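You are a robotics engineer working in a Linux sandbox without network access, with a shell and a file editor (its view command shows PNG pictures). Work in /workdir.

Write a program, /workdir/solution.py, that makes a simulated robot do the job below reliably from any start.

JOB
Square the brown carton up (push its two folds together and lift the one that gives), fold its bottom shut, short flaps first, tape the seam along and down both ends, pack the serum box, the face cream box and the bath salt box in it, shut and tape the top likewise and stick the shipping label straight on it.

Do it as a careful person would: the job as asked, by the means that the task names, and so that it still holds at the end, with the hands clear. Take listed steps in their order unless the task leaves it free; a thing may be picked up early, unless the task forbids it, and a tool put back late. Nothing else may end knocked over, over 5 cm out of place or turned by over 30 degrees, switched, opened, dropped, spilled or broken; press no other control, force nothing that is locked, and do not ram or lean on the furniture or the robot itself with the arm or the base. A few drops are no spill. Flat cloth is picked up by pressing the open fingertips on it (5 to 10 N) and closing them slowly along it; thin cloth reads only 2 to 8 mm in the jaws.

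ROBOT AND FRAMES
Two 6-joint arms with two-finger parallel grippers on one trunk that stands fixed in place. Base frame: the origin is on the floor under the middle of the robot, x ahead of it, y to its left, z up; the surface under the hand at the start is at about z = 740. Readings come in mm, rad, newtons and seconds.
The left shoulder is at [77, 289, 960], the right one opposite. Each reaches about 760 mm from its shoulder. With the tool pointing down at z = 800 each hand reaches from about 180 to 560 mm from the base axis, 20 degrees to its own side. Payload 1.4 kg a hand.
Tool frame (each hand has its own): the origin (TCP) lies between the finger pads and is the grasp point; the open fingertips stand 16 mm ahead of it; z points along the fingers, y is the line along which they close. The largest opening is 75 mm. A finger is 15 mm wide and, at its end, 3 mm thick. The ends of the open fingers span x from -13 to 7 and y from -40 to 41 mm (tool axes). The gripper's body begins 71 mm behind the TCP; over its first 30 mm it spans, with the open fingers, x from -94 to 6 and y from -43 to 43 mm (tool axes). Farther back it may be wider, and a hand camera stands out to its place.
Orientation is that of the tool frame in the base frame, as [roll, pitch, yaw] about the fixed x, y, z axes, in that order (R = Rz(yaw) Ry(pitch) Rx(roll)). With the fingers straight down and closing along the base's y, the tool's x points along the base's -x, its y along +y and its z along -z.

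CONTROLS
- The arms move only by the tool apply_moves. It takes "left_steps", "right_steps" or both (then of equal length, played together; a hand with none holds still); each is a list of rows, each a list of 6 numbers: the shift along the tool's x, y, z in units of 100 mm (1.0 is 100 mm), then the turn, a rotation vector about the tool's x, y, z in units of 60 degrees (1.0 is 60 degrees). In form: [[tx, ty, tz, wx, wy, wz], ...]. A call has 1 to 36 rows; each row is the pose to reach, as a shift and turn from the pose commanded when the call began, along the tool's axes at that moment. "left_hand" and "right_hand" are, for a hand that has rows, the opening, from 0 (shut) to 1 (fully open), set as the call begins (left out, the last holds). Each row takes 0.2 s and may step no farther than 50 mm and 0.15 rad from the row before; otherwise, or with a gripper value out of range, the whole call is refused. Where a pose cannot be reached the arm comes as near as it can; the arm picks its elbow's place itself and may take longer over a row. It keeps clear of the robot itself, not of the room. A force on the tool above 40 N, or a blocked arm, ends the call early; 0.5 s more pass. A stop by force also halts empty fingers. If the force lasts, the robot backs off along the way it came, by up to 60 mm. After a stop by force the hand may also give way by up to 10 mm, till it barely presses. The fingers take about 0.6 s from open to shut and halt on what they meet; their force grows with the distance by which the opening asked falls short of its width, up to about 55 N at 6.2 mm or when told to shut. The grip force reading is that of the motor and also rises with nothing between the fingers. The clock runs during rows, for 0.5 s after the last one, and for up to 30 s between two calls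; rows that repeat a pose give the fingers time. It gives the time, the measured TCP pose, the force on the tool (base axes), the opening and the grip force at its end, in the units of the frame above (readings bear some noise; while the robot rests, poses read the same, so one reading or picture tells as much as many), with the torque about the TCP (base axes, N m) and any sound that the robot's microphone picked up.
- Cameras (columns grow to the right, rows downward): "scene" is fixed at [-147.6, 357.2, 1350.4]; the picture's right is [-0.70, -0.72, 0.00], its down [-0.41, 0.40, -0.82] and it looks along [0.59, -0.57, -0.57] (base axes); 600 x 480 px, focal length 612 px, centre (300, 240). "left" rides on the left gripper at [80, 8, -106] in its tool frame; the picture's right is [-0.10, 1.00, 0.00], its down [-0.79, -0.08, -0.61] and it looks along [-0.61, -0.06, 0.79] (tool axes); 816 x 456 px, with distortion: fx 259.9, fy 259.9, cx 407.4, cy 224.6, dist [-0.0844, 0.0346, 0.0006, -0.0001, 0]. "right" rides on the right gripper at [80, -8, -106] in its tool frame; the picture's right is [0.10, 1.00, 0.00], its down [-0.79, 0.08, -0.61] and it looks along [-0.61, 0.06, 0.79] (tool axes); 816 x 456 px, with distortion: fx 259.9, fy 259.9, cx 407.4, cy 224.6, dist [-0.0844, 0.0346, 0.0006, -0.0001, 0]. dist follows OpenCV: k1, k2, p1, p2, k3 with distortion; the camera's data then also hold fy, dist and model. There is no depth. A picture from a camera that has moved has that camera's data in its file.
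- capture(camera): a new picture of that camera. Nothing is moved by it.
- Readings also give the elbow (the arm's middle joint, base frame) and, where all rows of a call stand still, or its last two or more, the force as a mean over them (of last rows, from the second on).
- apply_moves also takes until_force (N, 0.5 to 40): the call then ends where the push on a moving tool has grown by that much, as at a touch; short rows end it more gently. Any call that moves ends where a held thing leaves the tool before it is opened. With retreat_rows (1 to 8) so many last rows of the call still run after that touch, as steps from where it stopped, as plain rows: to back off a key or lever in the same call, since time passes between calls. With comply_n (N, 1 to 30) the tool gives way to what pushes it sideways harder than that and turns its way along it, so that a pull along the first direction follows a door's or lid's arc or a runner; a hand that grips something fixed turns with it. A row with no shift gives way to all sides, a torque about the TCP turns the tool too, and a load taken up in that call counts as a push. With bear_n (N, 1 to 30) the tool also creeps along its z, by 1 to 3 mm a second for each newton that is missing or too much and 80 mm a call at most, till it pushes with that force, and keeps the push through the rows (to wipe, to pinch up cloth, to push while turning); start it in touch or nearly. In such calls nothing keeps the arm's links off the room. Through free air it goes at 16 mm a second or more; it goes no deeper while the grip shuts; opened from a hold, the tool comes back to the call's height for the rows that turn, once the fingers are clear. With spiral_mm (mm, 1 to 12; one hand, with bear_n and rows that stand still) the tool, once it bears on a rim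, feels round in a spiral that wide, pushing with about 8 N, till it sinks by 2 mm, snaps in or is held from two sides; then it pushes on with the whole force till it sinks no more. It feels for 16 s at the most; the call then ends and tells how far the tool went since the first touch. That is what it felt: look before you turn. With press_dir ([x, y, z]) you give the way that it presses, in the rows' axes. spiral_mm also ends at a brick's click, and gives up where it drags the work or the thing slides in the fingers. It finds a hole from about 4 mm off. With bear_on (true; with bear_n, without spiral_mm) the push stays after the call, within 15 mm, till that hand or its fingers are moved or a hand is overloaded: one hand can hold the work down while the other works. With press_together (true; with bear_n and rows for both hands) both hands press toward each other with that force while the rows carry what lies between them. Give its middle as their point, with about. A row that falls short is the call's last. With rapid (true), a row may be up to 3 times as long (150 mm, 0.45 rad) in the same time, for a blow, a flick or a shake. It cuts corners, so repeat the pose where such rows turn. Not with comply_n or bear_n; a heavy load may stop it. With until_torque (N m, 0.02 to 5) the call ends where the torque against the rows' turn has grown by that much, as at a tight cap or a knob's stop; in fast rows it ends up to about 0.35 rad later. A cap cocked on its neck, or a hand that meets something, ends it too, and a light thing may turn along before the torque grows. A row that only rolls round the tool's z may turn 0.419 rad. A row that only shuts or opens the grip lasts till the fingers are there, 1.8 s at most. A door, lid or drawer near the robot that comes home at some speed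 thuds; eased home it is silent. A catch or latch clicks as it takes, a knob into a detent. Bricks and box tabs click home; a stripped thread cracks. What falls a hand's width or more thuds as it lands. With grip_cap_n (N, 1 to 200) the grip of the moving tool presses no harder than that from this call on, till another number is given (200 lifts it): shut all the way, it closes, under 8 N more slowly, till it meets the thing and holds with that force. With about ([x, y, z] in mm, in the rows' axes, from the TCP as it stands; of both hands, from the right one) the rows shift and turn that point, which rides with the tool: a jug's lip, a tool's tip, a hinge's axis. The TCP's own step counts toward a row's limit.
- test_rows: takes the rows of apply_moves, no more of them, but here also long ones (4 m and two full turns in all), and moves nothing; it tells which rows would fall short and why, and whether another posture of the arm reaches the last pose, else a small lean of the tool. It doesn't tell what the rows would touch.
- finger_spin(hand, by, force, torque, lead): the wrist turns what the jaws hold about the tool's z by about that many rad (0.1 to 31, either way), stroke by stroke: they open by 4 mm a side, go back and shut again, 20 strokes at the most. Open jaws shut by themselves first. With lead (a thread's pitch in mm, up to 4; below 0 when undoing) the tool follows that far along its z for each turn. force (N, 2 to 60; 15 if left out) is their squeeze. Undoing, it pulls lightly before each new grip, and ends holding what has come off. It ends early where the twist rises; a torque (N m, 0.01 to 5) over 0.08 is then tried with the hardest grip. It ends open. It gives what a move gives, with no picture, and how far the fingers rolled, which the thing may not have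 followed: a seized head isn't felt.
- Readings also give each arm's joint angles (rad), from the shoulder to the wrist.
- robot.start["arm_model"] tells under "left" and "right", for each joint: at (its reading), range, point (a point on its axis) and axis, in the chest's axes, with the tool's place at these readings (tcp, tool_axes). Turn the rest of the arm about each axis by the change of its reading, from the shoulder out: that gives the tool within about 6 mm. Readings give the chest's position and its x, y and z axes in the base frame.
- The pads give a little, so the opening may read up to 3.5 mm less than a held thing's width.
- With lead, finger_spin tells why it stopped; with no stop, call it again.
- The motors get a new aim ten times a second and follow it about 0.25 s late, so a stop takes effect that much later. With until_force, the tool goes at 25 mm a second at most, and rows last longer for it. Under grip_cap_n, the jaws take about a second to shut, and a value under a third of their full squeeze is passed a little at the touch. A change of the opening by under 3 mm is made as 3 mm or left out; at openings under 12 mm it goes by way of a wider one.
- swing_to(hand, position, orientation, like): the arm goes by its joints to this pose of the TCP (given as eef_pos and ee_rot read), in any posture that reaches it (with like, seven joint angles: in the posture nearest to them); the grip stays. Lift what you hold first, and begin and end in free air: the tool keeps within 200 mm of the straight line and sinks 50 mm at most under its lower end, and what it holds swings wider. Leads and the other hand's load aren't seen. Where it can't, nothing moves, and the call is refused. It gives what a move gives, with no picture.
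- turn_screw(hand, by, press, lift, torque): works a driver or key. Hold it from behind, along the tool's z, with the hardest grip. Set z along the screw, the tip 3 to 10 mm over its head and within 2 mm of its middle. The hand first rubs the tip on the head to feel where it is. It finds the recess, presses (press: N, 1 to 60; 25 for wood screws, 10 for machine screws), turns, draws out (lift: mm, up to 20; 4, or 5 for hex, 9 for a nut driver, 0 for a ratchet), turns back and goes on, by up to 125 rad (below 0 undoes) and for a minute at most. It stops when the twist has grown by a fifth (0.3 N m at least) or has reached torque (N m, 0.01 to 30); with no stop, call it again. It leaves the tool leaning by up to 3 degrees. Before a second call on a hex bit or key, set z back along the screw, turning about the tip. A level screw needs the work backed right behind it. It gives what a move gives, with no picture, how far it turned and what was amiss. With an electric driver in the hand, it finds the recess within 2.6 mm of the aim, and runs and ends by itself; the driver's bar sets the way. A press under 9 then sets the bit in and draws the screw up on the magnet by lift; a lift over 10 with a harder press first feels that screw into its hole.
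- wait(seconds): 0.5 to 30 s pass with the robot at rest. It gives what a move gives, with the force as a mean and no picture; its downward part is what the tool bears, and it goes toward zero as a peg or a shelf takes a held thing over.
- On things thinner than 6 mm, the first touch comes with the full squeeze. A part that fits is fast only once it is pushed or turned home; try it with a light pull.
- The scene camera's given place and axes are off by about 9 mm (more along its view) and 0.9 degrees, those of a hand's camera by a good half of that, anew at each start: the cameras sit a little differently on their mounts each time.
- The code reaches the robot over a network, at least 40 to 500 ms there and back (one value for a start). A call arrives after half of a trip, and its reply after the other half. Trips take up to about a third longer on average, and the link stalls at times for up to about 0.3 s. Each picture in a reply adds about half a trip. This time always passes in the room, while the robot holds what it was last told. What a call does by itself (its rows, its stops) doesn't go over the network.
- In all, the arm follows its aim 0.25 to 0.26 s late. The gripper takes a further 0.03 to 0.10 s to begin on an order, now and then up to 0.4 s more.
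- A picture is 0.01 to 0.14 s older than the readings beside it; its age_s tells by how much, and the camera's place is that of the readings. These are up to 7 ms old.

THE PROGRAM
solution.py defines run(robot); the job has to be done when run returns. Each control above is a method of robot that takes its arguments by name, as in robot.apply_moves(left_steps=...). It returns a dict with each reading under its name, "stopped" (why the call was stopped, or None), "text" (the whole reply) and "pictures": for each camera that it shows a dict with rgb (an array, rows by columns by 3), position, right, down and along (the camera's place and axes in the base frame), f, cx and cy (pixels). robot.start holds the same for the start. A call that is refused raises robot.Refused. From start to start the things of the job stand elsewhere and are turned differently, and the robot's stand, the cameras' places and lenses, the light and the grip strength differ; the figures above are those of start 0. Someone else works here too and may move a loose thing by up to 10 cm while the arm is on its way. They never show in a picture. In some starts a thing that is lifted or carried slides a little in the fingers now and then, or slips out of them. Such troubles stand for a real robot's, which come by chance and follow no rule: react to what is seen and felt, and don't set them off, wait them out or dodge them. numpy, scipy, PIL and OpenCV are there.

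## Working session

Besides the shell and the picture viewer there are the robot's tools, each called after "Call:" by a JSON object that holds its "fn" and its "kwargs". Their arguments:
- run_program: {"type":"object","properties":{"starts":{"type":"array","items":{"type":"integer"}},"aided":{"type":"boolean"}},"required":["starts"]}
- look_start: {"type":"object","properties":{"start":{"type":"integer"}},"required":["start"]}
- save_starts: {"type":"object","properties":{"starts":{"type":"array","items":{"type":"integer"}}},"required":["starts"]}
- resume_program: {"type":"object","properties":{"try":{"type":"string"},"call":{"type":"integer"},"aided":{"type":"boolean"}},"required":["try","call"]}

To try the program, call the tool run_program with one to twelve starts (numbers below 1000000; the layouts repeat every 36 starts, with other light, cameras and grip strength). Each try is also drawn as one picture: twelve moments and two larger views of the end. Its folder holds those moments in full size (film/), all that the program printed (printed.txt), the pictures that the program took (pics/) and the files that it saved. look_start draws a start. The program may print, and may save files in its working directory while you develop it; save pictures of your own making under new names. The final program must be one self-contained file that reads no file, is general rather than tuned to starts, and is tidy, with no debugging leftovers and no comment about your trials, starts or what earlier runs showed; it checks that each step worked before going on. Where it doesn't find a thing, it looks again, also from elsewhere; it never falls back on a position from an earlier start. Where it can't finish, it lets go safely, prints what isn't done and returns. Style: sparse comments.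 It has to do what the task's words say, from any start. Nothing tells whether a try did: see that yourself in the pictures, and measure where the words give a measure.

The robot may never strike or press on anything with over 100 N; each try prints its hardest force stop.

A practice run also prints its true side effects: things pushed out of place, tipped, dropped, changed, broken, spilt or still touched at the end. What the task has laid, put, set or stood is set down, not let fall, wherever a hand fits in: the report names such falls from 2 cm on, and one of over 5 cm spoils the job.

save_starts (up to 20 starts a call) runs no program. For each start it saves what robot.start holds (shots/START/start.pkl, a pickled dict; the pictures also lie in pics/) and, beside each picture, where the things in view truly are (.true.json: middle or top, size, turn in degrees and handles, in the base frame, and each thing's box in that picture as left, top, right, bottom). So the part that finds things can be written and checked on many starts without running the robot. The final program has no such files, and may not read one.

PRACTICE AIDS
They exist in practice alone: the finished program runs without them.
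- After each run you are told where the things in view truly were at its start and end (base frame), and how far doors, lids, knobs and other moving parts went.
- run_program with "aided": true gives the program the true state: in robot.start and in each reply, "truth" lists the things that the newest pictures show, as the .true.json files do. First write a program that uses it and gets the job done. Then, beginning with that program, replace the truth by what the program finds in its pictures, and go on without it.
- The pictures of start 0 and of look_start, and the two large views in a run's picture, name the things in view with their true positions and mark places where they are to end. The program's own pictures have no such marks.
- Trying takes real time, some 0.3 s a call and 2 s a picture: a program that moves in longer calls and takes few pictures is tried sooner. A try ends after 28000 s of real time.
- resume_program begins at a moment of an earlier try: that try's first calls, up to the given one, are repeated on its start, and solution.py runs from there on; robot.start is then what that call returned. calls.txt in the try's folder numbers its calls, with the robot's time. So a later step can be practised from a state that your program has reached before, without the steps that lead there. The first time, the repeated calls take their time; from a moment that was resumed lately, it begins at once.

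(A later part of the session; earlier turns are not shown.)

```bash
cd /workdir; cat lib/b5_look.py lib/f_turn.py lib/j_job.py
```

```text
from b4_carton import *


# ---------------------------------------------------------------- looking

SIGHTLINES = orientations(-Z, 60, 10)
GAZES = frame([[0, -0.45, 1]] + [[s * x, y, 1] for x, y in ((0.4, -0.35), (0.75, -0.2), (0.9, 0.05)) for s in (-1, 1)], X)
UNSEEN = [box([600, 0, TABLE], np.eye(3), [430, 1200, 100]), box([900, 0, 900], np.eye(3), [280, 1200, 200])]


def is_sure(name, share, count, score):
    return count > 8 and share > 0.38 and score > (0.22 if name == "flat carton" else 0.6)


def strayed(p, last, period=360):
    return np.linalg.norm(p[:2] - last[:2]) + 1.5 * abs(wrap(p[2] - last[2], period))


class Finder(Mover):
    def __init__(self, robot):
        super().__init__(robot)
        self.places, self.clutter, self.carton, self.edge = {}, [], None, 150.0

    def things(self, *but):
        return self.clutter + [outline(name, p) for name, p in self.places.items() if name not in but]

    def room(self, *but):
        return TOP + self.things(*but)

    def around(self, *but):
        return self.room(*but) + (self.carton.bulk() if self.carton else [])

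    def reach(self, hand, T, opening=None):
        """One hand goes to T while the other makes way."""
        self.travel(self.around(), {} if opening is None else {hand: opening}, **{hand: T, OTHER[hand]: resting_pose(OTHER[hand])})

    def look(self, *hands):
        return [View(self.call("capture", camera=h)["pictures"][h], self.arms[h], self.arms[OTHER[h]]) for h in hands]

    def survey(self):
        """Looks the table over with both hands, calibrates the arms on these pictures and finds the things."""
        views = [View(self.robot.start["pictures"][h], self.arms[h], self.arms[OTHER[h]]) for h in HANDS]
        for q in SURVEY:
            self.travel(UNSEEN, **{h: fk(h, q) for h in HANDS})
            views += self.look(*HANDS)
        calibration = Calibration(views)
        calibration.solve()
        calibration.apply()
        balance(views)
        found = {name: find(views, name, [450, -150, 0], (260, 560), 180) for name in SHAPES}
        cloud = calibration.apply(levelling(views, {name: f[0] for name, f in found.items() if name != "label" and f[1] > 0.25}))
        found = {name: find(views, name, f[0], 15, 5) for name, f in found.items()}
        self.places = {name: f[0] for name, f in found.items()}
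        self.edge, side = table_edges(views)
        self.clutter = clutter(views, cloud, self.things(), self.edge) + [box([500, side - 100, 900], np.eye(3), [800, 100, 700])]
        self.surveyed(found, views)  #D
        for name, (_, *marks) in found.items():
            if not is_sure(name, *marks):
                self.locate(name)

    def viewpoint(self, hand, points, other, rise, swing):
        """A pose from which the hand's camera sees the points past its shut fingers, from rise degrees up."""
        arm, middle = self.arms[hand], points.mean(0)
        lens = View(self.robot.start["pictures"][hand], arm, None, 0.0)
        far = 1.7 * np.linalg.norm(points - middle, axis=1).max() + 60
        cameras = np.concatenate([pose(middle - k * far * SIGHTLINES[:, :, 2], SIGHTLINES @ gaze.T) for k in (0.8, 1.0, 1.25) for gaze in GAZES])
        w = Ways(arm, (cameras @ inv(arm.mount))[:, None])
        T = cameras[w.index]
        seen = pick_pixels(cv2.erode(lens.free, np.ones((15, 15))), lens.pixels((points - T[:, None, :3, 3]) @ T[:, :3, :3])).mean(1)
        wanted = heading(bearing(root(hand) - middle) + swing) * np.cos(np.radians(rise)) + np.sin(np.radians(rise)) * Z
        side = T[:, :3, 3] - middle
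        w.bonus += 4 * seen + 5 * unit(side) @ wanted - np.linalg.norm(side, axis=1) / far
        w.margins["reach"] = w.margins["reach"] + 0.4
        w.margins["other"] = (ball_gap(arm.reckoned(arm.solve(w.prune(1500).T[:, 0])[0], 0.0), other) - self.berth) / 45
        return w.clear("room", self.around(), 35).best()[0]

    def sight(self, points, hands=HANDS, rise=62.0, swings=(0, 0)):
        """Pictures of the points from above, each hand's from a side that is swung round from its own."""
        goals = {h: resting_pose(h) for h in HANDS}
        try:
            for h in hands:
                other = self.arms[OTHER[h]]
                goals[h] = self.viewpoint(h, points, other.reckoned(other.solve(goals[other.hand])[0], 0.0), rise, swings[HANDS.index(h)])
            self.travel(self.around(), dict.fromkeys(hands, 0), **goals)
        except Failed as why:
            if isinstance(why, Stopped) or len(hands) == 1:
                raise
            return self.sight(points, ["left" if points[:, 1].mean() > -100 else "right"], rise, swings)
        return self.look(*hands)

    def spot(self, name, views, span, turn=180):
        """Whether the pictures show a thing near its last place; if so, its place is renewed."""
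        p, *marks = find(views, name, self.places[name], span, turn, self.carton.bulk() if self.carton else ())
        p, marks = self.spotted(name, views, span, turn, p, marks)  #D
        if is_sure(name, *marks):
            self.places[name] = p
        return is_sure(name, *marks)

    def glimpse(self, name, *hands):
        """Whether hands that are close to a thing see it in its place."""
        views, shape, last = self.look(*hands), SHAPES[name], self.places[name]
        fits = [] if name == "label" else [find(views, name, last, 50, 14, self.carton.bulk() if self.carton else ())]
        if name in ("label", *SIZES):
            fits.append(fit([v.filtered(shape.look) for v in views], shape.model, last, shape.spread, (), (10, 7, 5, 3.5)))
        p, share, *more = max(fits, key=lambda f: f[1])
        self.spotted(name, views, 50, 14, p, [share, *more, 1][:3], True)  #D
        there = strayed(p, last, shape.period) < (9 if name == "label" else 20) and share > (0.58 if name in ("label", *SIZES) else 0.4)
        if there and name in ("gun", *SIZES):
            self.places[name] = p
        return there

    def locate(self, name):
        y = self.places[name][1]
        hands = HANDS if -350 < y < 80 else ["left" if y > 0 else "right"]
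        for span, rise, swing in ((130, 68, 0), (200, 75, 60), (400, 55, -40)):
            if self.spot(name, self.sight(corners(*outline(name, self.places[name]), span / 3), hands, rise, (swing, -swing)), span):
                return self.places[name]
        raise Failed(f"the {name} is not to be seen")

    def approach(self, name, go, hands, slack=12.0):
        """Goes to a thing and makes sure that it still lies there."""
        last = self.places[name]
        go()
        if not self.glimpse(name, *hands):
            if strayed(self.locate(name), last, SHAPES[name].period) > slack:
                raise Moved(f"the {name} has moved")
            go()

    def likeliest(self, views, guesses, span, turn):
        fits = []
        for guess in guesses:
            fits.append(follow(views, guess, span, turn, self.things()))
            if fits[-1][1] > 0.47:
                break
        return self.tracked(views, span, turn, fits)  #D
        return max(fits, key=lambda f: f[1])

    def track(self, *others, rise=62, swings=(0, 0)):
        """Renews the carton's state; others are further ways in which it may have come to rest. Gives the pictures."""
        expected, views = self.carton, []
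        guesses = [expected, *others, *expected.variants()]
        for span, turn, least, *side in ((110, 25, 0.43, rise, swings), (140, 45, 0.38, 70, (50, -50)), (200, 90, 0.28, 52, (-30, 30))):
            views += self.sight(corners(*guesses[0].bulk()[0], span / 5), HANDS, *side)
            found, share, count = self.likeliest(views, guesses, span, turn)
            agrees = type(found) is type(expected) and strayed(found.state, expected.state) < 12 and np.abs(found.state - expected.state)[4:].max() < 12
            if share > (0.28 if agrees else least) and count > 40:
                self.carton = found
                return views
        raise Failed("the carton is not to be seen")

    def approach_carton(self, go, hands):
        """Goes to the carton and makes sure that it still stands there."""
        c = self.carton
        go()
        views = self.look(*hands)
        p, share, count = fit(views, c.model, c.state, c.spread, self.things(), (12, 8, 5, 3.5), c.faint)
        self.confirmed(views, p, share, count)  #D
        if count > 12 and (share < 0.4 or count > 25 and strayed(p, c.state) > 11):
            self.track()
            if strayed(self.carton.state, c.state) > 9:
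                raise Moved("the carton has moved")
            self.carton = c
            go()

    def withdraw(self):
        """Stops all pushing and takes the empty hands back from whatever they touch."""
        free = [arm for arm in self.arms.values() if not len(arm.held)]
        with contextlib.suppress(Stopped):
            self.go(rows=3, **{h: arm.at for h, arm in self.arms.items()})
            self.go(hold=1, grips={arm.hand: min(arm.opening + 14, 75) for arm in free}, options=dict(grip_cap_n=200))
        goals = {arm.hand: shifted(arm.at @ pose([0, 0, -45]), 25 * Z) for arm in free}
        with contextlib.suppress(Stopped):
            self.go(mm=15, **{h: T for h, T in goals.items() if self.arms[h].solve(T)[1] > 0.02})

    def persist(self, act, review, done=None, tries=4, passable=None):
        """Repeats act, and after it review, until done (or until act runs through). After the last try, passable is enough."""
        while tries > 0:
            if done and done():
                return
            try:
                tries -= 1
                act()
                if not done:
                    return
            except Moved as why:
                trace('MOVED', str(why))  #D
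                tries += 0.7
                continue
            except Failed as why:
                trace('RETRY', str(why))  #D
                self.withdraw()
            try:
                review()
            except Stopped as why:
                trace('AGAIN', str(why))  #D
                self.withdraw()
                review()
        if not (done and done() or passable and passable()):
            raise Failed("it did not work in several tries")
from d_tape import *


# ---------------------------------------------------------------- turning and shifting the carton

MOVABLE = ("flat carton", *SIZES)
CORNERS = np.array([[x, y, z] for x in (-113.5, 113.5) for y in (-78.5, 78.5) for z in (-54, 126)])
STANDS = grid_of((452, 462, 476, 490), (-210, -232, -254, -276), (-45, -48, -52))


def rolled(yaw, roll):
    """The carton's axes; at a roll of 90 it stands bottom up, at 180 it lies open to the robot."""
    return rot(heading(yaw), -roll) @ np.column_stack([heading(yaw), -Z, heading(yaw + 90)])


def resting(corners, R):
    return TABLE - (corners @ R.T)[:, 2].min()


def ground_balls(u0, u1, v0, v1, up=10.0):
    """Small spheres along the outline of a rectangle."""
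    P = pieces(rectangle(u0, u1, v0, v1, up))[0]
    return np.c_[P, np.full(len(P), 5.0)]


def tipping_grasps():
    """The grasps of the upper flap (first lean, skew, flip, aside) with which only the fingers touch the carton."""
    grid, c = grid_of((8, 16, 24, 34, 46), (-45, -30, -21, -12, 0, 12, 21, 30), (1, -1), (-18, 0, 18)), Carton(np.zeros(3), 0.0)
    R = rot(Y, grid[:, 1]) @ frame(-Z, -grid[:, 2:3] * X)
    balls = moved_balls(pose([0, 76.75, 58] + grid[:, 3:] * X, R), hand_balls(3))
    return grid[np.minimum(clearance(balls, [c.flap(k) for k in "LR"]), clearance(balls[:, PALM:], [c.flap("B")])) > 10]


TIPPING = tipping_grasps()


class Turner(Taper):
    def best_stand(self, rim):
        """The place of the standing carton at which both arms fold and tape it best."""
        def margin(p):
            c = Carton(p, rim, F=-10, B=-10)
            run = self.tape_run(c)
            return min(w.margin() for w in (*self.short_ways(c), self.long_ways(c, "B"), self.hold_ways(c, run), self.beside_ways(c, run)))

        places, self.places = self.places, {name: p for name, p in self.places.items() if name not in MOVABLE}
        gap = clearance(moved_balls(placed(STANDS), ground_balls(-114, 114, -79, 79)), self.things()) / 45
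        free = np.flatnonzero(gap > min(1, gap.max()) - 0.5)
        margins = np.minimum([margin(p) for p in STANDS[free]], gap[free])
        self.places = places
        trace('stand', rim, STANDS[free[margins.argmax()]], margins.max(), gap[free[margins.argmax()]])  #D
        return STANDS[free[margins.argmax()]]

    def tip_ways(self, place, rim, *but):
        """The hand's way from the upper flap of the lying carton: through the air, and then about the carton's foot."""
        first, skew, flip, aside = TIPPING.T
        foot = np.array([0, -78.5, TABLE + 50 - rim])
        start, end = (np.r_[(p[:2] + (rolled(p[2], roll) @ foot)[:2]), p[2]] for p, roll in ((place, 180), (self.stands[rim], 270)))
        keys, sag = [], 0.2 * first
        for roll, bend, share, lift in ((0, 0, 0, 0), (0, 0.7 * first, 0, 0), (first + 2 - sag / 2, sag / 2, 0.1, 22), (38, 1.25 * sag, 0.6, 32),
                                        (58 - sag, sag, 0.9, 26), (75 - sag, sag, 1, 12), (82 - sag / 2, sag / 2 - 4, 1, -1), (90, -10, 1, -1)):
            x, y, yaw = start + (end - start) * share
            K, D, H = (rolled(yaw, 180 + a + 0 * first) for a in (roll, roll + bend, np.maximum(roll + bend, first)))
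            R = rot(H[:, :, 1], skew) @ frame(-H[:, :, 2], -flip[:, None] * H[:, :, 0])
            T = pose([x, y, TABLE + lift] + K @ ([0, 76.75, 50.5] - foot) + 58 * D[:, :, 2] + aside[:, None] * K[:, :, 0], R)
            keys += [T] if keys else [T @ pose([0, 0, -55]), T]
        w = Ways(self.right, np.stack(keys, 1), 40)
        w.bonus -= (0.015 * first + 0.005 * np.abs(skew) + 0.005 * np.abs(aside))[w.index]
        return w.clear("room", self.room(*but), 25)

    def tip_up(self):
        """Takes the lying carton by its upper flap and stands it up, that flap on top."""
        c = self.carton
        T = self.tip_ways(c.state[:3], c.rim).best()
        self.approach_carton(lambda: self.reach("right", T[0], 46), ["right"])
        self.go(mm=15, right=T[1])
        self.grip("right", 30, 1, rows=3, right=T[1:3])
        self.show('gripped')  #D
        self.go(mm=16, rad=0.08, hold=1, right=[(K, 1.5 * Z) for K in T[3:6]])
        self.go(mm=14, rad=0.08, right=[(T[6], 1.5 * Z), T[7]])
        self.show('touches')  #D
        # A foot that has come down too far ahead bears the hand up.
        last = shifted(T[8], np.clip(2.5 * (self.right.at[2, 3] - T[7][2, 3] - 10), 0, 50) * heading(self.stand[2] + 90))
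        self.go(mm=12, rad=0.08, hold=1, right=(last, -3 * Z))
        self.show('stands')  #D
        self.carton, away = Carton(self.stand, c.rim), shifted(last @ pose([0, 0, -65]), (self.right.at - last)[2, 3] * Z)
        self.ungrip("right", 40, 3, right=last)
        self.go(mm=20, right=away)

    def lying_place(self, *but):
        """Where the carton can be laid down and taken up again."""
        P = grid_of(np.arange(max(self.edge + 135, 440), 545, 20), np.arange(-300, -110, 30), (-90, -78, -65))
        margin = np.minimum(clearance(moved_balls(placed(P), ground_balls(-125, 125, -140, 75)), self.things(*but)) / 30, 1.2)
        cost = np.linalg.norm(P - self.stands[ON_BOTTOM], axis=1) / 500
        for i in np.flatnonzero(margin > 0.5 * margin.max()):
            margin[i] = min(margin[i], self.tip_ways(P[i], ON_BOTTOM, *but).margin())
        trace('lying', P[np.argmax(margin - cost)], margin[np.argmax(margin - cost)])  #D
        return P[np.argmax(margin - cost)]

    def lay_over(self, place, squeeze=5.0):
        """Pinches both end walls and rolls the carton away from the robot onto its side."""
        c, pivot, yaw = self.carton, np.array([0.0, 50.0, 6.0]), place[2]
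        end = place[:2] + (rolled(yaw, 180) @ pivot)[:2]
        stages = [(c.centre + (rolled(c.yaw, 90) @ pivot)[:2], c.yaw, 90, 0)]
        stages += [(end + s * heading(yaw + 90)[:2], yaw, roll, push)
                   for roll, s, push in ((90, -105, 0), (108, -105, 0.3), (128, -58, 1), (150, 8, 1), (165, 12, 0.3), (180, 0, 0.3))]
        P = np.array([np.r_[p, resting(CORNERS - pivot, rolled(y, roll))] for p, y, roll, _ in stages])
        yaws, rolls, push = np.array([s[1:] for s in stages], float).T
        walls = [box(p + rolled(y, r) @ ([0, 0, 36] - pivot), rolled(y, r), [113.5, 85, 95]) for p, y, r in zip(P, yaws, rolls)]
        along = np.interp(rolls, [90, 140, 180], [-0.6, 0.4, 0])
        turns = np.array([rot(Z, k * (yaws - yaw)) @ rot(heading(yaw), -a * along) for k in (1, 0.6) for a in (0, 20, 40)])
        paths, out = {}, {h: -SIDE[h] * heading(yaws) for h in HANDS}
        for h, n in out.items():
            w = Ways(self.arms[h], fingertip_paths(P + 113.5 * n, n, turns, 0.2))
            w.margins["near"] = w.arm.solve(shifted(w.T[:, 0], 30 * n[0]))[1] / 0.25
            w.margins["corner"] = np.abs(dot(w.T[..., :3, 1], n)).min(1) / 0.4
            w.bonus += 0.6 * rotvec(w.T[:, 1, :3, :3] @ np.swapaxes(w.T[:, 3, :3, :3], 1, 2)) @ heading(yaw)
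            paths[h] = w.slope(walls, range(len(P))).clear("room", self.room(), 20).best()
        near = {h: shifted(T[0], 30 * out[h][0]) for h, T in paths.items()}
        self.approach_carton(lambda: self.travel(self.around(), dict.fromkeys(HANDS, 0), **near), HANDS)
        self.go(mm=12, **{h: shifted(T[0], 3 * out[h][0]) for h, T in paths.items()})
        keys = {h: [(T, -squeeze * n - p * Z) for T, n, p in zip(paths[h], out[h], push)] for h in HANDS}
        self.go(rows=4, hold=1, **{h: k[0] for h, k in keys.items()})
        self.show('pinch')  #D
        self.carton = Lying(place, ON_BOTTOM)
        self.go(mm=16, hold=1, **{h: k[1:] for h, k in keys.items()})
        self.show('lying')  #D
        self.go(rows=3, **{h: [T[-1], shifted(T[-1], 30 * out[h][-1] + 10 * Z)] for h, T in paths.items()})

    def stand_up(self):
        lying = self.carton
        self.persist(self.tip_up, lambda: self.track(lying), lambda: not isinstance(self.carton, Lying))

    def turn_over(self):
        standing, place = self.carton, self.lying_place()
        self.persist(lambda: self.lay_over(place), lambda: self.track(standing), lambda: isinstance(self.carton, Lying))
        self.stand_up()
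from i_label import *


# ---------------------------------------------------------------- the job

class Job(Labeller):
    carried = None

    def pack_all(self):
        for name in PACKED:
            self.pack(name)

    def steps(self):
        return [("finding the things", self.survey),
                ("squaring the carton up", self.square_up),
                ("folding its bottom shut", self.fold_flaps),
                ("taping its bottom", self.tape),
                ("turning it upright", self.turn_over),
                ("packing the boxes", self.pack_all),
                ("folding its top shut", self.fold_flaps),
                ("taping its top", self.tape),
                ("sticking the label on", self.label)]

    def tidy_up(self):
        """Sets down what the hands hold, puts the gun back and takes the hands away."""
        chores = [("setting the box down", lambda: self.carried and self.box_check(self.carried[1])),
                  ("laying the tape gun down", lambda: len(self.right.held) and (self.back_off(), self.drop_check())),
                  ("putting the tape gun back", lambda: hasattr(self, "gun_home") and self.return_gun()),
                  ("clearing the hands", lambda: self.travel(self.around(), **{h: resting_pose(h) for h in HANDS}))]
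        return [name for name, chore in chores if not self.works(name, chore)]

    def works(self, name, step):
        try:
            trace('=====', name)  #D
            step()
            return True
        except Exception as why:
            import traceback; isinstance(why, Failed) or print(traceback.format_exc())  #D
            print(f"{name} failed: {why}")
            return False

    def run(self):
        steps = self.steps()
        while steps and self.works(*steps[0]):
            steps.pop(0)
        if steps:
            self.works("letting go", self.withdraw)
        undone = [name for name, _ in steps] + self.tidy_up()
        print("not done: " + ", ".join(undone) if undone else "done")


def run(robot):
    Job(robot).run()
```

```bash
cd /workdir; for s in 65 40 46 76; do echo "=== $s"; grep -nE "RETRY|failed|MOVED|AGAIN|not done|leant|out of reach, app|blocked|thud|Error" runs/099_start$s/log.txt | cut -c1-200 | head -20; wc -l runs/099_start$s/log.txt; done; cat w/lq.sh
```

```text
=== 65
145:    MOVED the bath salt box had to be slid
210:   # 331 stopped in row 6 (left hand): the arm was blocked; the commanded pose is now the measured one heard: snap
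211:    RETRY stopped in row 6 (left hand): the arm was blocked; the commanded pose is now the measured one
217:    RETRY the hand cannot get there
222:    RETRY the hand cannot get there
227:    RETRY the hand cannot get there
231:    RETRY it did not work in several tries
240:    RETRY the hand cannot get there
245:    RETRY the hand cannot get there
250:    RETRY the hand cannot get there
254:    RETRY it did not work in several tries
263:    RETRY the hand cannot get there
268:    RETRY the hand cannot get there
273:    RETRY the hand cannot get there
277:    RETRY it did not work in several tries
285:taping its top failed: it did not work in several tries
295:not done: taping its top, sticking the label on
295 runs/099_start65/log.txt
=== 40
90:    RETRY the hand cannot get there
124:    RETRY the hand cannot get there
135:    RETRY the hand cannot get there
140:    RETRY the hand cannot get there
156:   # 247  right hand out of reach, approached as far as the arm can: row 26 (row 26: the arm would meet the robot's body; short by 6.0 mm and 0.017 rad) heard: snap
157:    RETRY a pose is out of reach
158:   # 253  right hand out of reach, approached as far as the arm can: row 3 (row 3: the arm would meet the robot's body; short by 9.0 mm and 0.0 rad)
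164:    RETRY the hand cannot get there
169:    RETRY the hand cannot get there
174:    RETRY the hand cannot get there
190:   # 298  right hand out of reach, approached as far as the arm can: row 27 (row 27: the arm would meet the robot's body; short by 6.0 mm and 0.017 rad)
191:    RETRY a pose is out of reach
192:   # 304  right hand out of reach, approached as far as the arm can: row 3 (row 3: the arm would meet the robot's body; short by 13.0 mm and 0.0 rad)
198:taping its bottom failed: it did not work in several tries
208:not done: taping its bottom, turning it upright, packing the boxes, folding its top shut, taping its top, sticking the label on
208 runs/099_start40/log.txt
=== 46
70:folding its bottom shut failed: the carton is not to be seen
81:    MOVED the gun has moved
85:   # 131  the right forearm leant on something, up to 13 N
87:    MOVED the gun has moved
89:   # 133  heard: thud
94:not done: folding its bottom shut, taping its bottom, turning it upright, packing the boxes, folding its top shut, taping its top, sticking the label on
94 runs/099_start46/log.txt
=== 76
93:    RETRY the hand cannot get there
101:    RETRY the hand cannot get there
109:    RETRY the hand cannot get there
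117:    RETRY the hand cannot get there
122:taping its bottom failed: it did not work in several tries
132:not done: taping its bottom, turning it upright, packing the boxes, folding its top shut, taping its top, sticking the label on
132 runs/099_start76/log.txt
# lq.sh RUN FROM TO : compact log between call numbers
python - "$@" <<'P'
import sys,re
run,a,b=sys.argv[1],int(sys.argv[2]),int(sys.argv[3]); w=int(sys.argv[4]) if len(sys.argv)>4 else 150; n=0
for l in open(f'/workdir/runs/{run}/log.txt'):
    m=re.match(r'\[(\d+)\]| *# (\d+)',l)
    if m: n=int(m[1] or m[2])
    if not a<=n<=b or re.search(r'othe[0-9-]',l) or 'real=' in l and '=====' not in l: continue
    l=re.sub(r' t=[0-9.]+| real=\d+ cpu=\d+|; the commanded pose is now the measured one| \| l p=\[(29\d|30\d),3[78]\d,9[78]\d\][^|]*| \| r p=\[(29\d|30\d),-3[78]\d,9[78]\d\][^|]*','',l.rstrip().replace(', ',','))
    print(re.sub(' +',' ',l)[:w])
P
```

```bash
cd /workdir; sed -n 66,122p runs/099_start76/log.txt | cut -c1-190; echo =========; sed -n 70,160p runs/099_start40/log.txt | cut -c1-190
```

```text
    way right r:reac1.2,trun9.0,othe2.7,room5.7
[116] t=238.9 track Carton [451, -253, -45, 1, 10, -1, -10, -16] err [0, -3, 0, 0, 10, -1, 1, -4] 0.38 175 5
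    pair 112 l:reac0.5,trun9.1,flap0.9,room4.8 r:reac1.1,trun16.2,flap1.0,room3.5
[119] confirm [4, 2, 0] 0.53 126 true [0, 3, 0]
[120] t=253.3 in | l p=[353,-200,894] e=[3,-4,7]/1 W=[0,0,-3] o=75.0 | r p=[498,-354,892] e=[-4,1,2]/1 W=[0,-1,-3] o=75.0
[121] t=255.6 pinched | l p=[351,-196,892] e=[1,0,5]/0 W=[1,-1,-3] o=15.5 | r p=[501,-357,888] e=[0,-2,-1]/0 W=[0,0,-2] o=17.5
    way left l:reac2.4,trun15.7,othe3.7,room5.7
    way right r:reac2.3,trun6.4,othe1.8,room5.7
[127] t=264.0 track Carton [456, -255, -45, 1, 88, 88, -13, -15] err [3, -3, 0, -1, -2, -1, -1, -3] 0.39 192 5
    way left l:reac2.1,trun1.7,flap1.4,room4.2
[129] confirm [-2, 6, 2] 0.54 19 true [-3, 3, 0]
[131] t=276.2 flap held | l p=[451,-117,974] e=[0,1,-2]/1 W=[1,-1,0] o=2.7 | r p=[298,-378,977] e=[-2,2,-3]/0 W=[0,0,2] o=0.0
[133] t=286.8 creased | l p=[397,-170,923] e=[1,2,0]/2 W=[0,-1,-8] o=2.7 | r p=[297,-379,977] e=[-3,1,-3]/1 W=[0,0,2] o=0.0
    way left l:reac3.0,trun13.0,othe2.2,room4.0
    way right r:reac1.2,trun3.2,othe2.8,room5.7
[139] t=296.0 track Carton [453, -258, -45, 2, 89, 90, -10, 40] err [2, -3, 0, -1, 0, 1, 2, -7] 0.39 189 5
    way left l:reac1.8,trun2.6,flap1.4,room4.0
[141] confirm [-4, 2, 0] 0.81 25 true [-2, 3, 0]
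[143] t=308.1 flap held | l p=[319,-244,979] e=[2,1,1]/0 W=[0,0,0] o=2.6 | r p=[298,-381,979] e=[-2,-1,-1]/0 W=[0,0,1] o=0.0
[145] t=318.4 creased | l p=[368,-193,924] e=[-1,2,1]/0 W=[2,-3,-8] o=2.6 | r p=[298,-380,979] e=[-2,0,-1]/0 W=[0,0,1] o=0.0
    way left l:reac3.3,trun13.1,othe2.0,room3.9
    way right r:reac1.6,trun5.7,othe1.6,room5.7
[151] t=326.9 track Carton [464, -259, -44, 3, 95, 92, 45, 46] err [11, -3, 1, 1, 6, 3, -1, -1] 0.45 175 5
[151] t=326.9 real=1330 cpu=63    ===== taping its bottom
[153] spot gun 50 [323, -723, 11] err [3, -3, 1] [0.67, 32.0, 0.46]
[155] t=342.1 gun gripped | l p=[299,379,978] e=[-1,-1,-2]/1 W=[0,0,1] o=0.0 | r p=[272,-750,763] e=[0,-1,1]/1 W=[0,1,0] o=21.8
    way left l:reac-0.2,trun12.5,arm4.5,gun3.7,room5.0
    RETRY the hand cannot get there
    way left l:reac3.2,trun13.8,othe2.0,room3.9
    way right r:reac1.4,trun16.2,othe2.4,room4.6
[168] t=363.1 track Carton [458, -259, -45, 5, 91, 92, 45, 46] err [4, -2, 0, 2, 2, 3, -1, -1] 0.5 153 1
[168] TAPE [0.05, 0.0, 0.0]
[170] spot gun 50 [322, -723, 11] err [3, -3, 1] [0.69, 32.0, 0.45]
[172] t=376.0 gun gripped | l p=[297,379,979] e=[-3,-1,-1]/0 W=[0,0,1] o=0.0 | r p=[272,-751,763] e=[1,-1,1]/0 W=[0,0,0] o=21.8
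    way left l:reac-0.0,trun12.3,arm4.5,gun3.7,room5.0
    RETRY the hand cannot get there
    way left l:reac3.3,trun13.5,othe2.0,room3.9
    way right r:reac1.3,trun16.2,othe2.4,room4.6
[185] t=396.9 track Carton [459, -260, -45, 2, 92, 90, 47, 46] err [6, -3, 0, 0, 3, 2, 2, -1] 0.5 159 1
[185] TAPE [0.05, 0.0, 0.0]
[187] spot gun 50 [320, -721, 12] err [3, -2, 0] [0.68, 32.0, 0.44]
[189] t=409.4 gun gripped | l p=[300,381,981] e=[0,1,1]/0 W=[0,0,-1] o=0.0 | r p=[269,-751,762] e=[-1,-1,0]/1 W=[0,1,0] o=21.8
    way left l:reac-0.1,trun12.3,arm4.5,gun3.7,room5.0
    RETRY the hand cannot get there
    way left l:reac3.3,trun13.5,othe1.9,room3.9
    way right r:reac1.3,trun16.2,othe2.4,room4.5
[202] t=430.0 track Carton [459, -260, -45, 2, 93, 91, 46, 49] err [6, -3, 0, 0, 4, 2, 1, 2] 0.51 165 2
[202] TAPE [0.02, 0.0, 0.0]
[204] spot gun 50 [323, -720, 15] err [2, -2, 1] [0.68, 33.0, 0.46]
[206] t=442.9 gun gripped | l p=[298,381,981] e=[-2,1,1]/0 W=[0,0,0] o=0.0 | r p=[272,-753,761] e=[-2,-2,-1]/1 W=[0,1,0] o=21.8
    way left l:reac-0.1,trun12.3,arm4.5,gun3.7,room5.0
    RETRY the hand cannot get there
    way left l:reac3.3,trun13.5,othe1.9,room3.9
    way right r:reac1.3,trun16.2,othe2.4,room4.5
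[219] t=463.7 track Carton [460, -260, -45, 2, 94, 92, 45, 46] err [6, -3, 1, 0, 5, 3, -1, -1] 0.48 160 1
[219] TAPE [0.02, 0.0, 0.0]
taping its bottom failed: it did not work in several tries
=========
    way right r:reac1.4,trun3.3,othe1.3,room5.7
[125] t=275.4 track Carton [449, -257, -45, 2, 86, 86, -13, -16] err [-2, -1, 0, 0, -3, -3, -1, -4] 0.39 378 5
    way left l:reac2.2,trun1.5,flap1.4,room4.1
[128] confirm [-1, 4, 1] 0.82 16 true [2, 1, 0]
[130] t=294.0 flap held | l p=[443,-122,976] e=[-1,-1,0]/0 W=[0,0,0] o=2.6 | r p=[301,-380,980] e=[1,0,0]/0 W=[0,0,0] o=0.0
[132] t=304.6 creased | l p=[390,-174,923] e=[1,1,-1]/1 W=[0,0,-8] o=2.6 | r p=[300,-380,980] e=[0,0,0]/0 W=[0,0,0] o=0.0
    way left l:reac2.8,trun12.9,othe2.2,room4.2
    way right r:reac2.1,trun14.2,othe2.2,room5.7
[138] t=312.9 track Carton [450, -259, -45, 2, 90, 90, -12, 47] err [2, -1, 0, 1, 1, 0, 0, 1] 0.52 180 1
    way left l:reac1.9,trun2.4,flap1.3,room4.1
[141] confirm [-6, 6, -1] 0.91 21 true [-2, 1, 0]
[143] t=324.8 flap held | l p=[312,-247,976] e=[0,1,0]/0 W=[1,0,0] o=2.6 | r p=[298,-379,977] e=[-2,1,-3]/1 W=[0,0,2] o=0.0
[145] t=335.2 creased | l p=[362,-194,922] e=[-2,2,-2]/0 W=[2,-4,-8] o=2.6 | r p=[298,-379,977] e=[-2,1,-3]/1 W=[0,0,2] o=0.0
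    way left l:reac3.3,trun13.2,othe2.0,room4.0
    way right r:reac1.5,trun13.6,othe3.4,room5.7
[151] t=344.9 track Carton [454, -258, -44, 2, 90, 90, 46, 46] err [4, 0, 0, 0, 2, 0, 0, 0] 0.57 164 1
[151] t=344.9 real=1336 cpu=67    ===== taping its bottom
[153] spot gun 50 [330, -719, 10] err [1, -1, 0] [0.59, 32.0, 0.46]
[155] t=354.1 gun gripped | l p=[299,379,980] e=[-1,-1,0]/0 W=[0,0,0] o=0.0 | r p=[278,-746,764] e=[-1,0,2]/0 W=[1,0,-1] o=21.8
    way left l:reac-0.0,trun11.8,arm4.6,gun3.7,room5.0
    RETRY the hand cannot get there
    way left l:reac3.2,trun13.5,othe2.0,room4.0
    way right r:reac1.4,trun16.2,othe2.4,room4.4
[168] t=375.9 track Carton [452, -258, -43, 3, 89, 90, 46, 47] err [1, 0, 0, 0, 1, 0, -1, 1] 0.49 160 1
[168] TAPE [0.02, 0.0, 0.0]
[170] spot gun 50 [333, -721, 9] err [1, -3, 0] [0.67, 40.0, 0.46]
[172] t=389.0 gun gripped | l p=[299,380,979] e=[-1,0,-1]/0 W=[0,0,1] o=0.0 | r p=[280,-747,765] e=[-1,0,3]/0 W=[1,0,-1] o=22.0
    way left l:reac0.1,trun11.5,arm4.6,gun3.7,room5.0
    way left l:reac1.4,trun16.2,slop1.7,arm3.6,gun1.2,room2.8
[175] confirm [1, 1, -1] 0.68 56 true [-1, 0, 0]
[176] t=397.0 halfway | l p=[398,-203,951] e=[1,0,1]/1 W=[0,0,-7] o=75.0 | r p=[283,-746,842] e=[2,1,0]/1 W=[-1,0,0] o=22.0
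[177] t=398.2 held | l p=[401,-199,934] e=[5,4,1]/2 W=[1,-3,-13] o=35.6 | r p=[283,-746,842] e=[2,1,0]/1 W=[-1,0,0] o=22.0
[179]  roller 162 1 -69 beta 84 skew 0 0 F [0, 0, 0]
[180]  roller 122 2 -70 beta 86 skew 0 0 F [-5, 0, 1]
[181] heard: rip roller 122 2 -19 beta 85 skew 0 -1 F [-5, 1, -1]
[182] heard: rip roller 120 -22 -12 beta 78 skew -4 4 F [-6, -1, 1]
[185] t=419.9 beside | l p=[459,-158,870] e=[-2,13,-62]/10 W=[-1,2,-5] o=0.0 | r p=[505,-311,1084] e=[-2,-11,-42]/8 W=[-1,1,0] o=21.8
   # 186  heard: snap
[187] heard: snap roller -112 -16 3 beta 32 skew -3 1 F [-3, -1, -1]
[188]  roller -93 -30 -17 beta 30 skew -4 4 F [-1, -1, 1]
[189]  roller -47 -26 -51 beta 28 skew -6 0 F [3, 1, -7]
[190]  roller -121 1 16 beta 57 skew -1 0 F [-3, -2, 2]
[197] spot gun 50 [338, -724, 8] err [3, -3, 0] [0.68, 40.0, 0.46]
    way left l:reac2.0,trun13.2,othe5.1,room5.1
    way right r:reac1.1,trun16.2,othe6.4,room4.8
[200] t=455.1 track Sealed [554, -209, -18, 0, 90, 90, 90, 90] err [265, -137, 16, -2, 0, 0, 1, 0] 0.17 120 2
    way left l:reac1.2,trun12.9,othe2.2,room5.7
    way right r:reac1.2,trun10.4,othe1.6,room5.7
[203] t=459.4 track Sealed [357, -119, -34, 0, 90, 90, 90, 90] err [68, -48, 0, -2, 0, 0, 1, 0] 0.24 193 2
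    way left l:reac1.4,trun16.2,othe7.3,room3.3
    way right r:reac1.3,trun6.1,othe8.0,room5.7
[206] t=463.9 track Sealed [288, -71, -35, 0, 90, 90, 90, 90] err [-1, 0, 0, -2, 0, 0, 1, 0] 0.55 259 1
[206] TAPE [0.11, nan, 0.5]
    way right r:reac0.3,trun4.1,cart-1.0,flap3.4,room2.9
    RETRY the hand cannot get there
    way left l:reac1.9,trun13.6,othe6.5,room5.7
    way right r:reac1.6,trun3.2,othe3.4,room5.7
[212] t=473.9 track Carton [288, -70, -34, 2, 90, 26, 81, 85] err [-1, 1, 0, 1, 0, -63, -8, -5] 0.4 160 6
    way left l:reac1.6,trun9.9,othe5.2,room5.7
    way right r:reac1.6,trun9.2,othe2.7,room5.7
[215] t=479.8 track Carton [287, -69, -34, 3, 92, 90, 77, 85] err [-2, 2, 0, 1, 2, 0, -12, -5] 0.37 329 6
    way left l:reac1.9,trun16.2,othe8.9,room4.5
    way right r:reac1.7,trun6.4,othe6.5,room4.6
[218] t=491.4 track Carton [287, -70, -34, 2, 92, 92, 81, 90] err [-2, 1, 0, 0, 2, 2, -7, 0] 0.37 471 6
    way left l:reac0.9,trun1.4,cart-1.0,flap1.0,room3.2
    RETRY the hand cannot get there
    way left l:reac1.5,trun7.1,othe9.1,room4.4
    way right r:reac2.0,trun4.8,othe4.1,room3.9
[223] t=505.8 track Carton [290, -70, -34, 1, 92, 92, 86, 84] err [1, 1, 0, 0, 2, 2, -2, -6] 0.48 179 1
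    way right r:reac0.2,trun1.0,cart-0.8,flap3.9,room3.7
    RETRY the hand cannot get there
    way left l:reac1.6,trun7.2,othe9.1,room4.3
    way right r:reac2.1,trun4.9,othe4.1,room3.9
[229] t=512.2 track Carton [289, -72, -35, 0, 90, 90, 87, 89] err [0, -1, 0, -2, 0, 0, -2, -1] 0.49 167 3
[231] spot gun 50 [334, -723, 9] err [-1, -2, 1] [0.58, 33.0, 0.45]
[233] t=525.1 gun gripped | l p=[302,382,978] e=[2,2,-2]/0 W=[0,0,1] o=0.0 | r p=[283,-749,764] e=[1,-1,2]/0 W=[0,0,0] o=21.8
    way left l:reac3.0,trun4.3,arm1.3,gun3.0,room5.6
    way left l:reac2.9,trun12.2,slop2.9,arm3.0,gun1.3,room5.8
[236] confirm [-1, 4, 0] 0.61 64 true [0, 1, 0]
[237] t=532.4 halfway | l p=[219,-15,936] e=[-8,15,-15]/5 W=[0,-1,-3] o=74.8 | r p=[286,-749,841] e=[4,-1,-1]/1 W=[-1,0,0] o=21.8
[238] t=533.6 held | l p=[218,-22,933] e=[-9,7,-3]/3 W=[4,-2,-14] o=35.9 | r p=[286,-750,842] e=[4,-2,0]/1 W=[-1,0,0] o=21.8
[240]  roller 161 2 -70 beta 85 skew 0 0 F [0, 0, 0]
[241]  roller 125 3 -67 beta 85 skew 0 -1 F [-5, -1, 1]
[242] heard: rip roller 126 5 -19 beta 85 skew 0 -1 F [-5, 0, 0]
[243]  roller 51 1 15 beta 87 skew 0 -1 F [-1, 0, -8]
[246] t=553.1 beside | l p=[336,-22,932] e=[0,3,-4]/1 W=[0,0,-12] o=0.0 | r p=[352,-109,1130] e=[1,-2,2]/1 W=[-1,1,-8] o=21.8
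   # 247  right hand out of reach, approached as far as the arm can: row 26 (row 26: the arm would meet the robot's body; short by 6.0 mm and 0.017 rad) heard: snap
    RETRY a pose is out of reach
   # 253  right hand out of reach, approached as far as the arm can: row 3 (row 3: the arm would meet the robot's body; short by 9.0 mm and 0.0 rad)
    way left l:reac3.0,trun3.2,othe5.2,room5.7
    way right r:reac1.4,trun16.2,othe5.6,room4.9
```

```bash
cd /workdir; cat lib/dev.py | head -140; ls runs/099_start40 | head -40; ls runs/099_start40/pics | wc -l
```

```text
"""Development-only helpers: logging, truth comparison, dry runs."""
import sys, pickle, time, os, zlib
sys.path.insert(0,'/workdir/w')
from j_job import *
np.set_printoptions(precision=1,suppress=True,linewidth=200)
TRUE={"flat carton":("brown carton",0),"gun":("red tape gun",0),"label":("shipping label",90),**{n:(n,0) for n in SIZES}}
R1=lambda x: np.round(np.asarray(x,float),1).tolist()
R0=lambda x: np.round(np.asarray(x,float)).astype(int).tolist()
class Dev(Job):
    fallback=False; n=0; t=0; G=np.eye(4); truth={}; nview=0
    def __init__(s,robot):
        super().__init__(robot); s.all_truth={t['name']:t for t in robot.start.get('truth',[])}; s.t0=time.time()
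    def logged(s,step=None):
        out,sys.stdout=sys.stdout,open('log.txt','w',buffering=1)
        try: (step or s.run)()
        except BaseException:
            import traceback; print(traceback.format_exc())
        finally: sys.stdout=out
        L=[l for l in open('log.txt').read().split('\n') if any(k in l for k in ('failed','RETRY','MOVED','AGAIN','done','Error'))]
        print(f'calls {s.n} t {s.t} truth used',open('log.txt').read().count('TRUTH USED'),*[l.strip()[:70] for l in L[-5:]],sep=' | ')
    def resume(s,state):
        s.__dict__.update(pickle.load(open('/workdir/runs/'+state+'.pkl','rb'))); s.n=int(state.split('state')[1])
        s.robot.start['pictures']=pickle.load(open('/workdir/shots/%d/start.pkl'%(int(re.search(r'start(\d+)',state)[1])%36),'rb'))['pictures']
        for a in s.arms.values(): a.__dict__.setdefault('gripping',False)
        return s
    def call(s,name,**args):
        r=super().call(name,**args); s.n+=1; s.t=r.get('t',s.t)
        if r.get('truth'): s.truth={**s.truth,**{t['name']:t for t in r['truth']}}; s.all_truth.update(s.truth)
        extra=[l for l in r['text'].split('\n') if l and not l.startswith(('left_','right_','chest','t:','stops so far','stopped')) and 'allow a turn' not in l and name!='capture']
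        extra=[e for e in extra if not e.startswith('heard: rip')]
        if r['stopped'] or extra: print('   #',s.n,r['stopped'] or '',*[e[:160] for e in extra],flush=True)
        return r
    def works(s,name,step):
        print(f'[{s.n}] t={s.t} real={time.time()-s.t0:.0f} cpu={time.process_time():.0f}',end=''); s.save(); return super().works(name,step)
    def save(s):
        if not isinstance(s,Dry): pickle.dump({k:v for k,v in s.__dict__.items() if k not in('robot',)},open(f'state{s.n}.pkl','wb'))
    def look(s,*hands):
        s.truth={}; return super().look(*hands)
    def log(s,kind,views,**more):
        V=[]
        for v in views:
            d=copy.copy(v.__dict__); d['png']=cv2.imencode('.png',d.pop('rgb'))[1]; d.pop('log'); d.pop('free'); V.append(d)
        pickle.dump(dict(kind=kind,views=V,truth=s.truth,G=s.G,things=s.things(),places=s.places,carton=s.carton,**more),open(f'log{s.n}_{kind}.pkl','wb')); s.save()
    def true_place(s,name,truth=None):
        n,d=TRUE[name]; t=(truth or s.truth).get(n)
        if t: return np.r_[put(s.G,t['centre'])[:2],t['yaw']+d+bearing(s.G[:,0])]
    def surveyed(s,found,views):
        N=[n for n in found if s.true_place(n,s.all_truth) is not None and n!='gun' and is_sure(n,*found[n][1:])]
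        if len(N)>1:
            A=np.array([s.true_place(n,s.all_truth)[:2] for n in N]); B=np.array([found[n][0][:2] for n in N]); a,b=A-A.mean(0),B-B.mean(0)
            th=np.degrees(np.arctan2((a[:,0]*b[:,1]-a[:,1]*b[:,0]).sum(),(a*b).sum()))
            s.G=pose(np.r_[B.mean(0),0],rot(Z,th))@pose(np.r_[-A.mean(0),0]); print('    gauge',R0(B.mean(0)-A.mean(0)),R1(th),'edge',s.edge)
        for n,f in found.items():
            t=s.true_place(n,s.all_truth); print('   ',n,R0(f[0]),None if t is None else R1(np.r_[(f[0]-t)[:2],wrap(f[0][2]-t[2],SHAPES[n].period)]),np.round(f[1:],2).tolist())
        s.truth=s.all_truth; s.log('survey',views,edge=s.edge,clutter=s.clutter)
    def spotted(s,name,views,span,turn,p,marks,close=False):
        t=s.true_place(name); s.log('spot',views,name=name,span=span,turn=turn,p=p,marks=marks,true=t); e=None
        if t is not None: e=np.r_[(p-t)[:2],wrap(p[2]-t[2],SHAPES[name].period)]
        print(f'[{s.n}] spot',name,span,R0(p),'err',None if e is None else R0(e),np.round(marks,2).tolist(),flush=True)
        if s.fallback and not close and e is not None and (np.abs(e*[1,1,2]).max()>14 or not is_sure(name,*marks)) and np.abs(t-s.places[name])[:2].max()<span:
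            print('    TRUTH USED'); return p-e,(1,99,1)
        return p,marks
    def true_carton(s,c=None):
        c=c or s.carton; T=s.truth; end='bottom' if c.rim>900 else 'top'
        fl={k:T.get(f'brown carton {k} {end} flap') for k in('left','right','front','back')}; fl={k:t for k,t in fl.items() if t}
        lg=[k for k in('front','back') if k in fl]; sh=[k for k in('left','right') if k in fl]
        if not lg or not sh or len(lg)+len(sh)<3: return None
        piv={k:put(s.G,t['pivot']) for k,t in fl.items()}; ax={k:spun(s.G,t['axis']) for k,t in fl.items()}
        mid=np.mean([piv[k] for k in (lg if len(lg)==2 else sh)],0)
        u=unit(piv['left']-piv['right']) if len(sh)==2 else unit(ax[lg[0]]); u=u*np.sign(u@c.u); yaw=bearing(u); v=heading(yaw+90)
        lying=abs(ax[sh[0]][2])>.3; up=Z if lying else v
        w=unit(piv['front']-piv['back']) if len(lg)==2 else unit(ax[sh[0]]); w=w*np.sign(w@up); shear=np.degrees(np.arcsin(w@u))
        ang=dict(c.angle)
        for k in sh: ang['R' if (piv[k]-mid)@u>0 else 'L']=fl[k]['now']
        for k in lg: ang['B' if (piv[k]-mid)@up>0 else 'F']=fl[k]['now']
        if lying!=isinstance(c,Lying): print('    TRUE lying',lying); return None
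        if lying: mid=mid+(50.5 if len(lg)==2 else 46.5)*v-76.7*w
        elif abs(mid[2]-c.rim)>12: print('    TRUE rim',mid[2]); return None
        return np.r_[mid[:2],yaw,shear,[ang[k] for k in 'LRFB']]
    def tracked(s,views,span,turn,fits):
        c,share,count=max(fits,key=lambda f:f[1]); p=c.state; t=s.true_carton(c); k=c
        for k in [f[0] for f in fits if t is None and type(f[0])!=type(c)][:1]: t=s.true_carton(k)
        s.log('track',views,span=span,turn=turn,p=p,marks=(share,count),true=t,found=c,kind_true=k)
        print(f'[{s.n}] t={s.t} track',type(c).__name__,R0(p),'err',None if t is None else R0(p-t),round(share,2),count,len(fits),flush=True)
        if s.fallback and t is not None and (np.abs((p-t)*[1,1,2,2,.6,.6,.7,.7]).max()>14 or k is not c):
            print('    TRUTH USED'); return k.at(t),1,99
        return c,share,count
    def tape_seen(s,views,seam,ends):
        print(f'[{s.n}] TAPE',np.round([seam,*ends],2).tolist(),flush=True); s.log('tape',views,p=s.carton.state,true=None)
    def confirmed(s,views,p,share,count):
        t=s.true_carton(); s.log('confirm',views,p=p,marks=(share,count),true=t)
        print(f'[{s.n}] confirm',R0((p-s.carton.state)[:3]),round(share,2),count,'true',None if t is None else R0((t-s.carton.state)[:3]),flush=True)
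    def show(s,tag=''):
        o=f'[{s.n}] t={s.t} {tag}'
        for h,a in s.arms.items():
            o+=f' | {h[0]} p={R0(a.at[:3,3])} e={R0(a.at[:3,3]-a.goal[:3,3])}/{np.degrees(apart(a.at,a.goal)[1]):.0f} W={R0(a.exerted())} o={a.opening}'
        print(o.replace(', ',','),flush=True)
    def roller(s,tag):
        c=s.carton; d=put(s.right.at,s.right.lever)-c.point(0,0); G=s.right.at@inv(s.grasp)
        print(f'[{s.n}] {tag} roller',round(d@c.u),round(d@c.v),round(d[2]),'beta',round(np.degrees(np.arctan2(-G[2,0],G[:3,0]@c.u))),'skew',round(np.degrees(np.arcsin(G[:3,2]@c.u))),round(np.degrees(np.arcsin(G[2,2]))),'F',R0(s.right.exerted()@np.c_[c.u,c.v,Z]),flush=True)
class Stub:
    class Refused(Exception): pass
    def __init__(s): s.start=pickle.load(open('/workdir/shots/19/start.pkl','rb'))
class Dry(Dev):
    """no robot: the arms arrive where they're told and the things stay as believed"""
    quiet=True
    def call(s,name,**args):
        s.n+=1
        if name=='apply_moves':
            k=max(len(v) for kk,v in args.items() if kk.endswith('_steps')); s.t=round(s.t+k*.2+.9,1)
            for a in s.arms.values():
                a.q=a.aim; a.opening=a.width
            if s.right.width==0 and s.fake: s.right.opening=s.fake
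            if s.left.width==0 and s.fake: s.left.opening=s.fake
        return {'stopped':None,'text':'heard: rip, snap','pictures':{}}
    fake=0
    def pick(s,hand,name,grasp): s.fake=SIZES[name][1]; super().pick(hand,name,grasp); s.fake=0
    def pinch(s,p): s.fake=3; super().pinch(p); s.fake=0
    def take_gun(s,*g): s.fake=22; super().take_gun(*g); s.fake=0
    def look(s,*hands): s.t+=.5*len(hands); s.nview+=len(hands); return []
    def spot(s,*a,**k): return True
    def glimpse(s,n,*h): s.look(*h); return True
    def track(s,*o,**k): s.sight(corners(*s.carton.bulk()[0],22),**k)
    def check_tape(s): s.track(rise=50,swings=(0,100)); s.taped=True; d=(s.right.goal@s.right.mount)[:3,3]-s.carton.point(0,0); print('    eye',R0([d@s.carton.u,d@s.carton.v,d[2]]))
    def track_squared(s): s.track()
    def approach_carton(s,go,hands): go(); s.look(*hands)
    def find_label(s): s.sight(corners(*s.carton.bulk()[0],0),rise=70); s.label_place=np.r_[s.carton.point(0,37)[:2],s.carton.yaw]
    def show(s,tag=''): pass
    def roller(s,tag): pass
    def survey(s):
        D=pickle.load(open(f'/workdir/w/layout{s.layout}.pkl','rb')); s.places=dict(D['T']); s.edge=D['edge']; s.clutter=D['cl']+[box([500,{0:-944,1:-854,9:-794,17:-896,30:-797,32:-860}.get(int(s.layout),-980)-100,900],np.eye(3),[800,100,700])]
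        s.places['label'][2]=wrap(s.places['label'][2],180)
        s.travel(UNSEEN,**{h:fk(h,SURVEY[-1]) for h in HANDS})
    def curve(s,*a,**k):
        Q,short=super().curve(*a,**k)
        if short>8: print('    CURVE short',round(float(short)),sys._getframe(2).f_code.co_name,sys._getframe(3).f_code.co_name,sys._getframe(4).f_code.co_name)
        return Q,short
if __name__=='__main__':
    for k in sys.argv[1:]:
        print('######## layout',k); j=Dry(Stub()); j.layout=k; j.run(); print('views',j.nview,'calls',j.n,'t',j.t)
calls.txt
film
film.png
log.txt
log104_track.pkl
log107_confirm.pkl
log111_track.pkl
log121_track.pkl
log125_track.pkl
log128_confirm.pkl
log138_track.pkl
log141_confirm.pkl
log151_track.pkl
log153_spot.pkl
log168_tape.pkl
log168_track.pkl
log170_spot.pkl
log175_confirm.pkl
log197_spot.pkl
log200_track.pkl
log203_track.pkl
log206_tape.pkl
log206_track.pkl
log212_track.pkl
log215_track.pkl
log218_track.pkl
log223_track.pkl
log229_track.pkl
log231_spot.pkl
log236_confirm.pkl
log263_tape.pkl
log263_track.pkl
log269_track.pkl
log274_track.pkl
log280_track.pkl
log282_spot.pkl
log287_confirm.pkl
log28_survey.pkl
log30_spot.pkl
log314_tape.pkl
182
```

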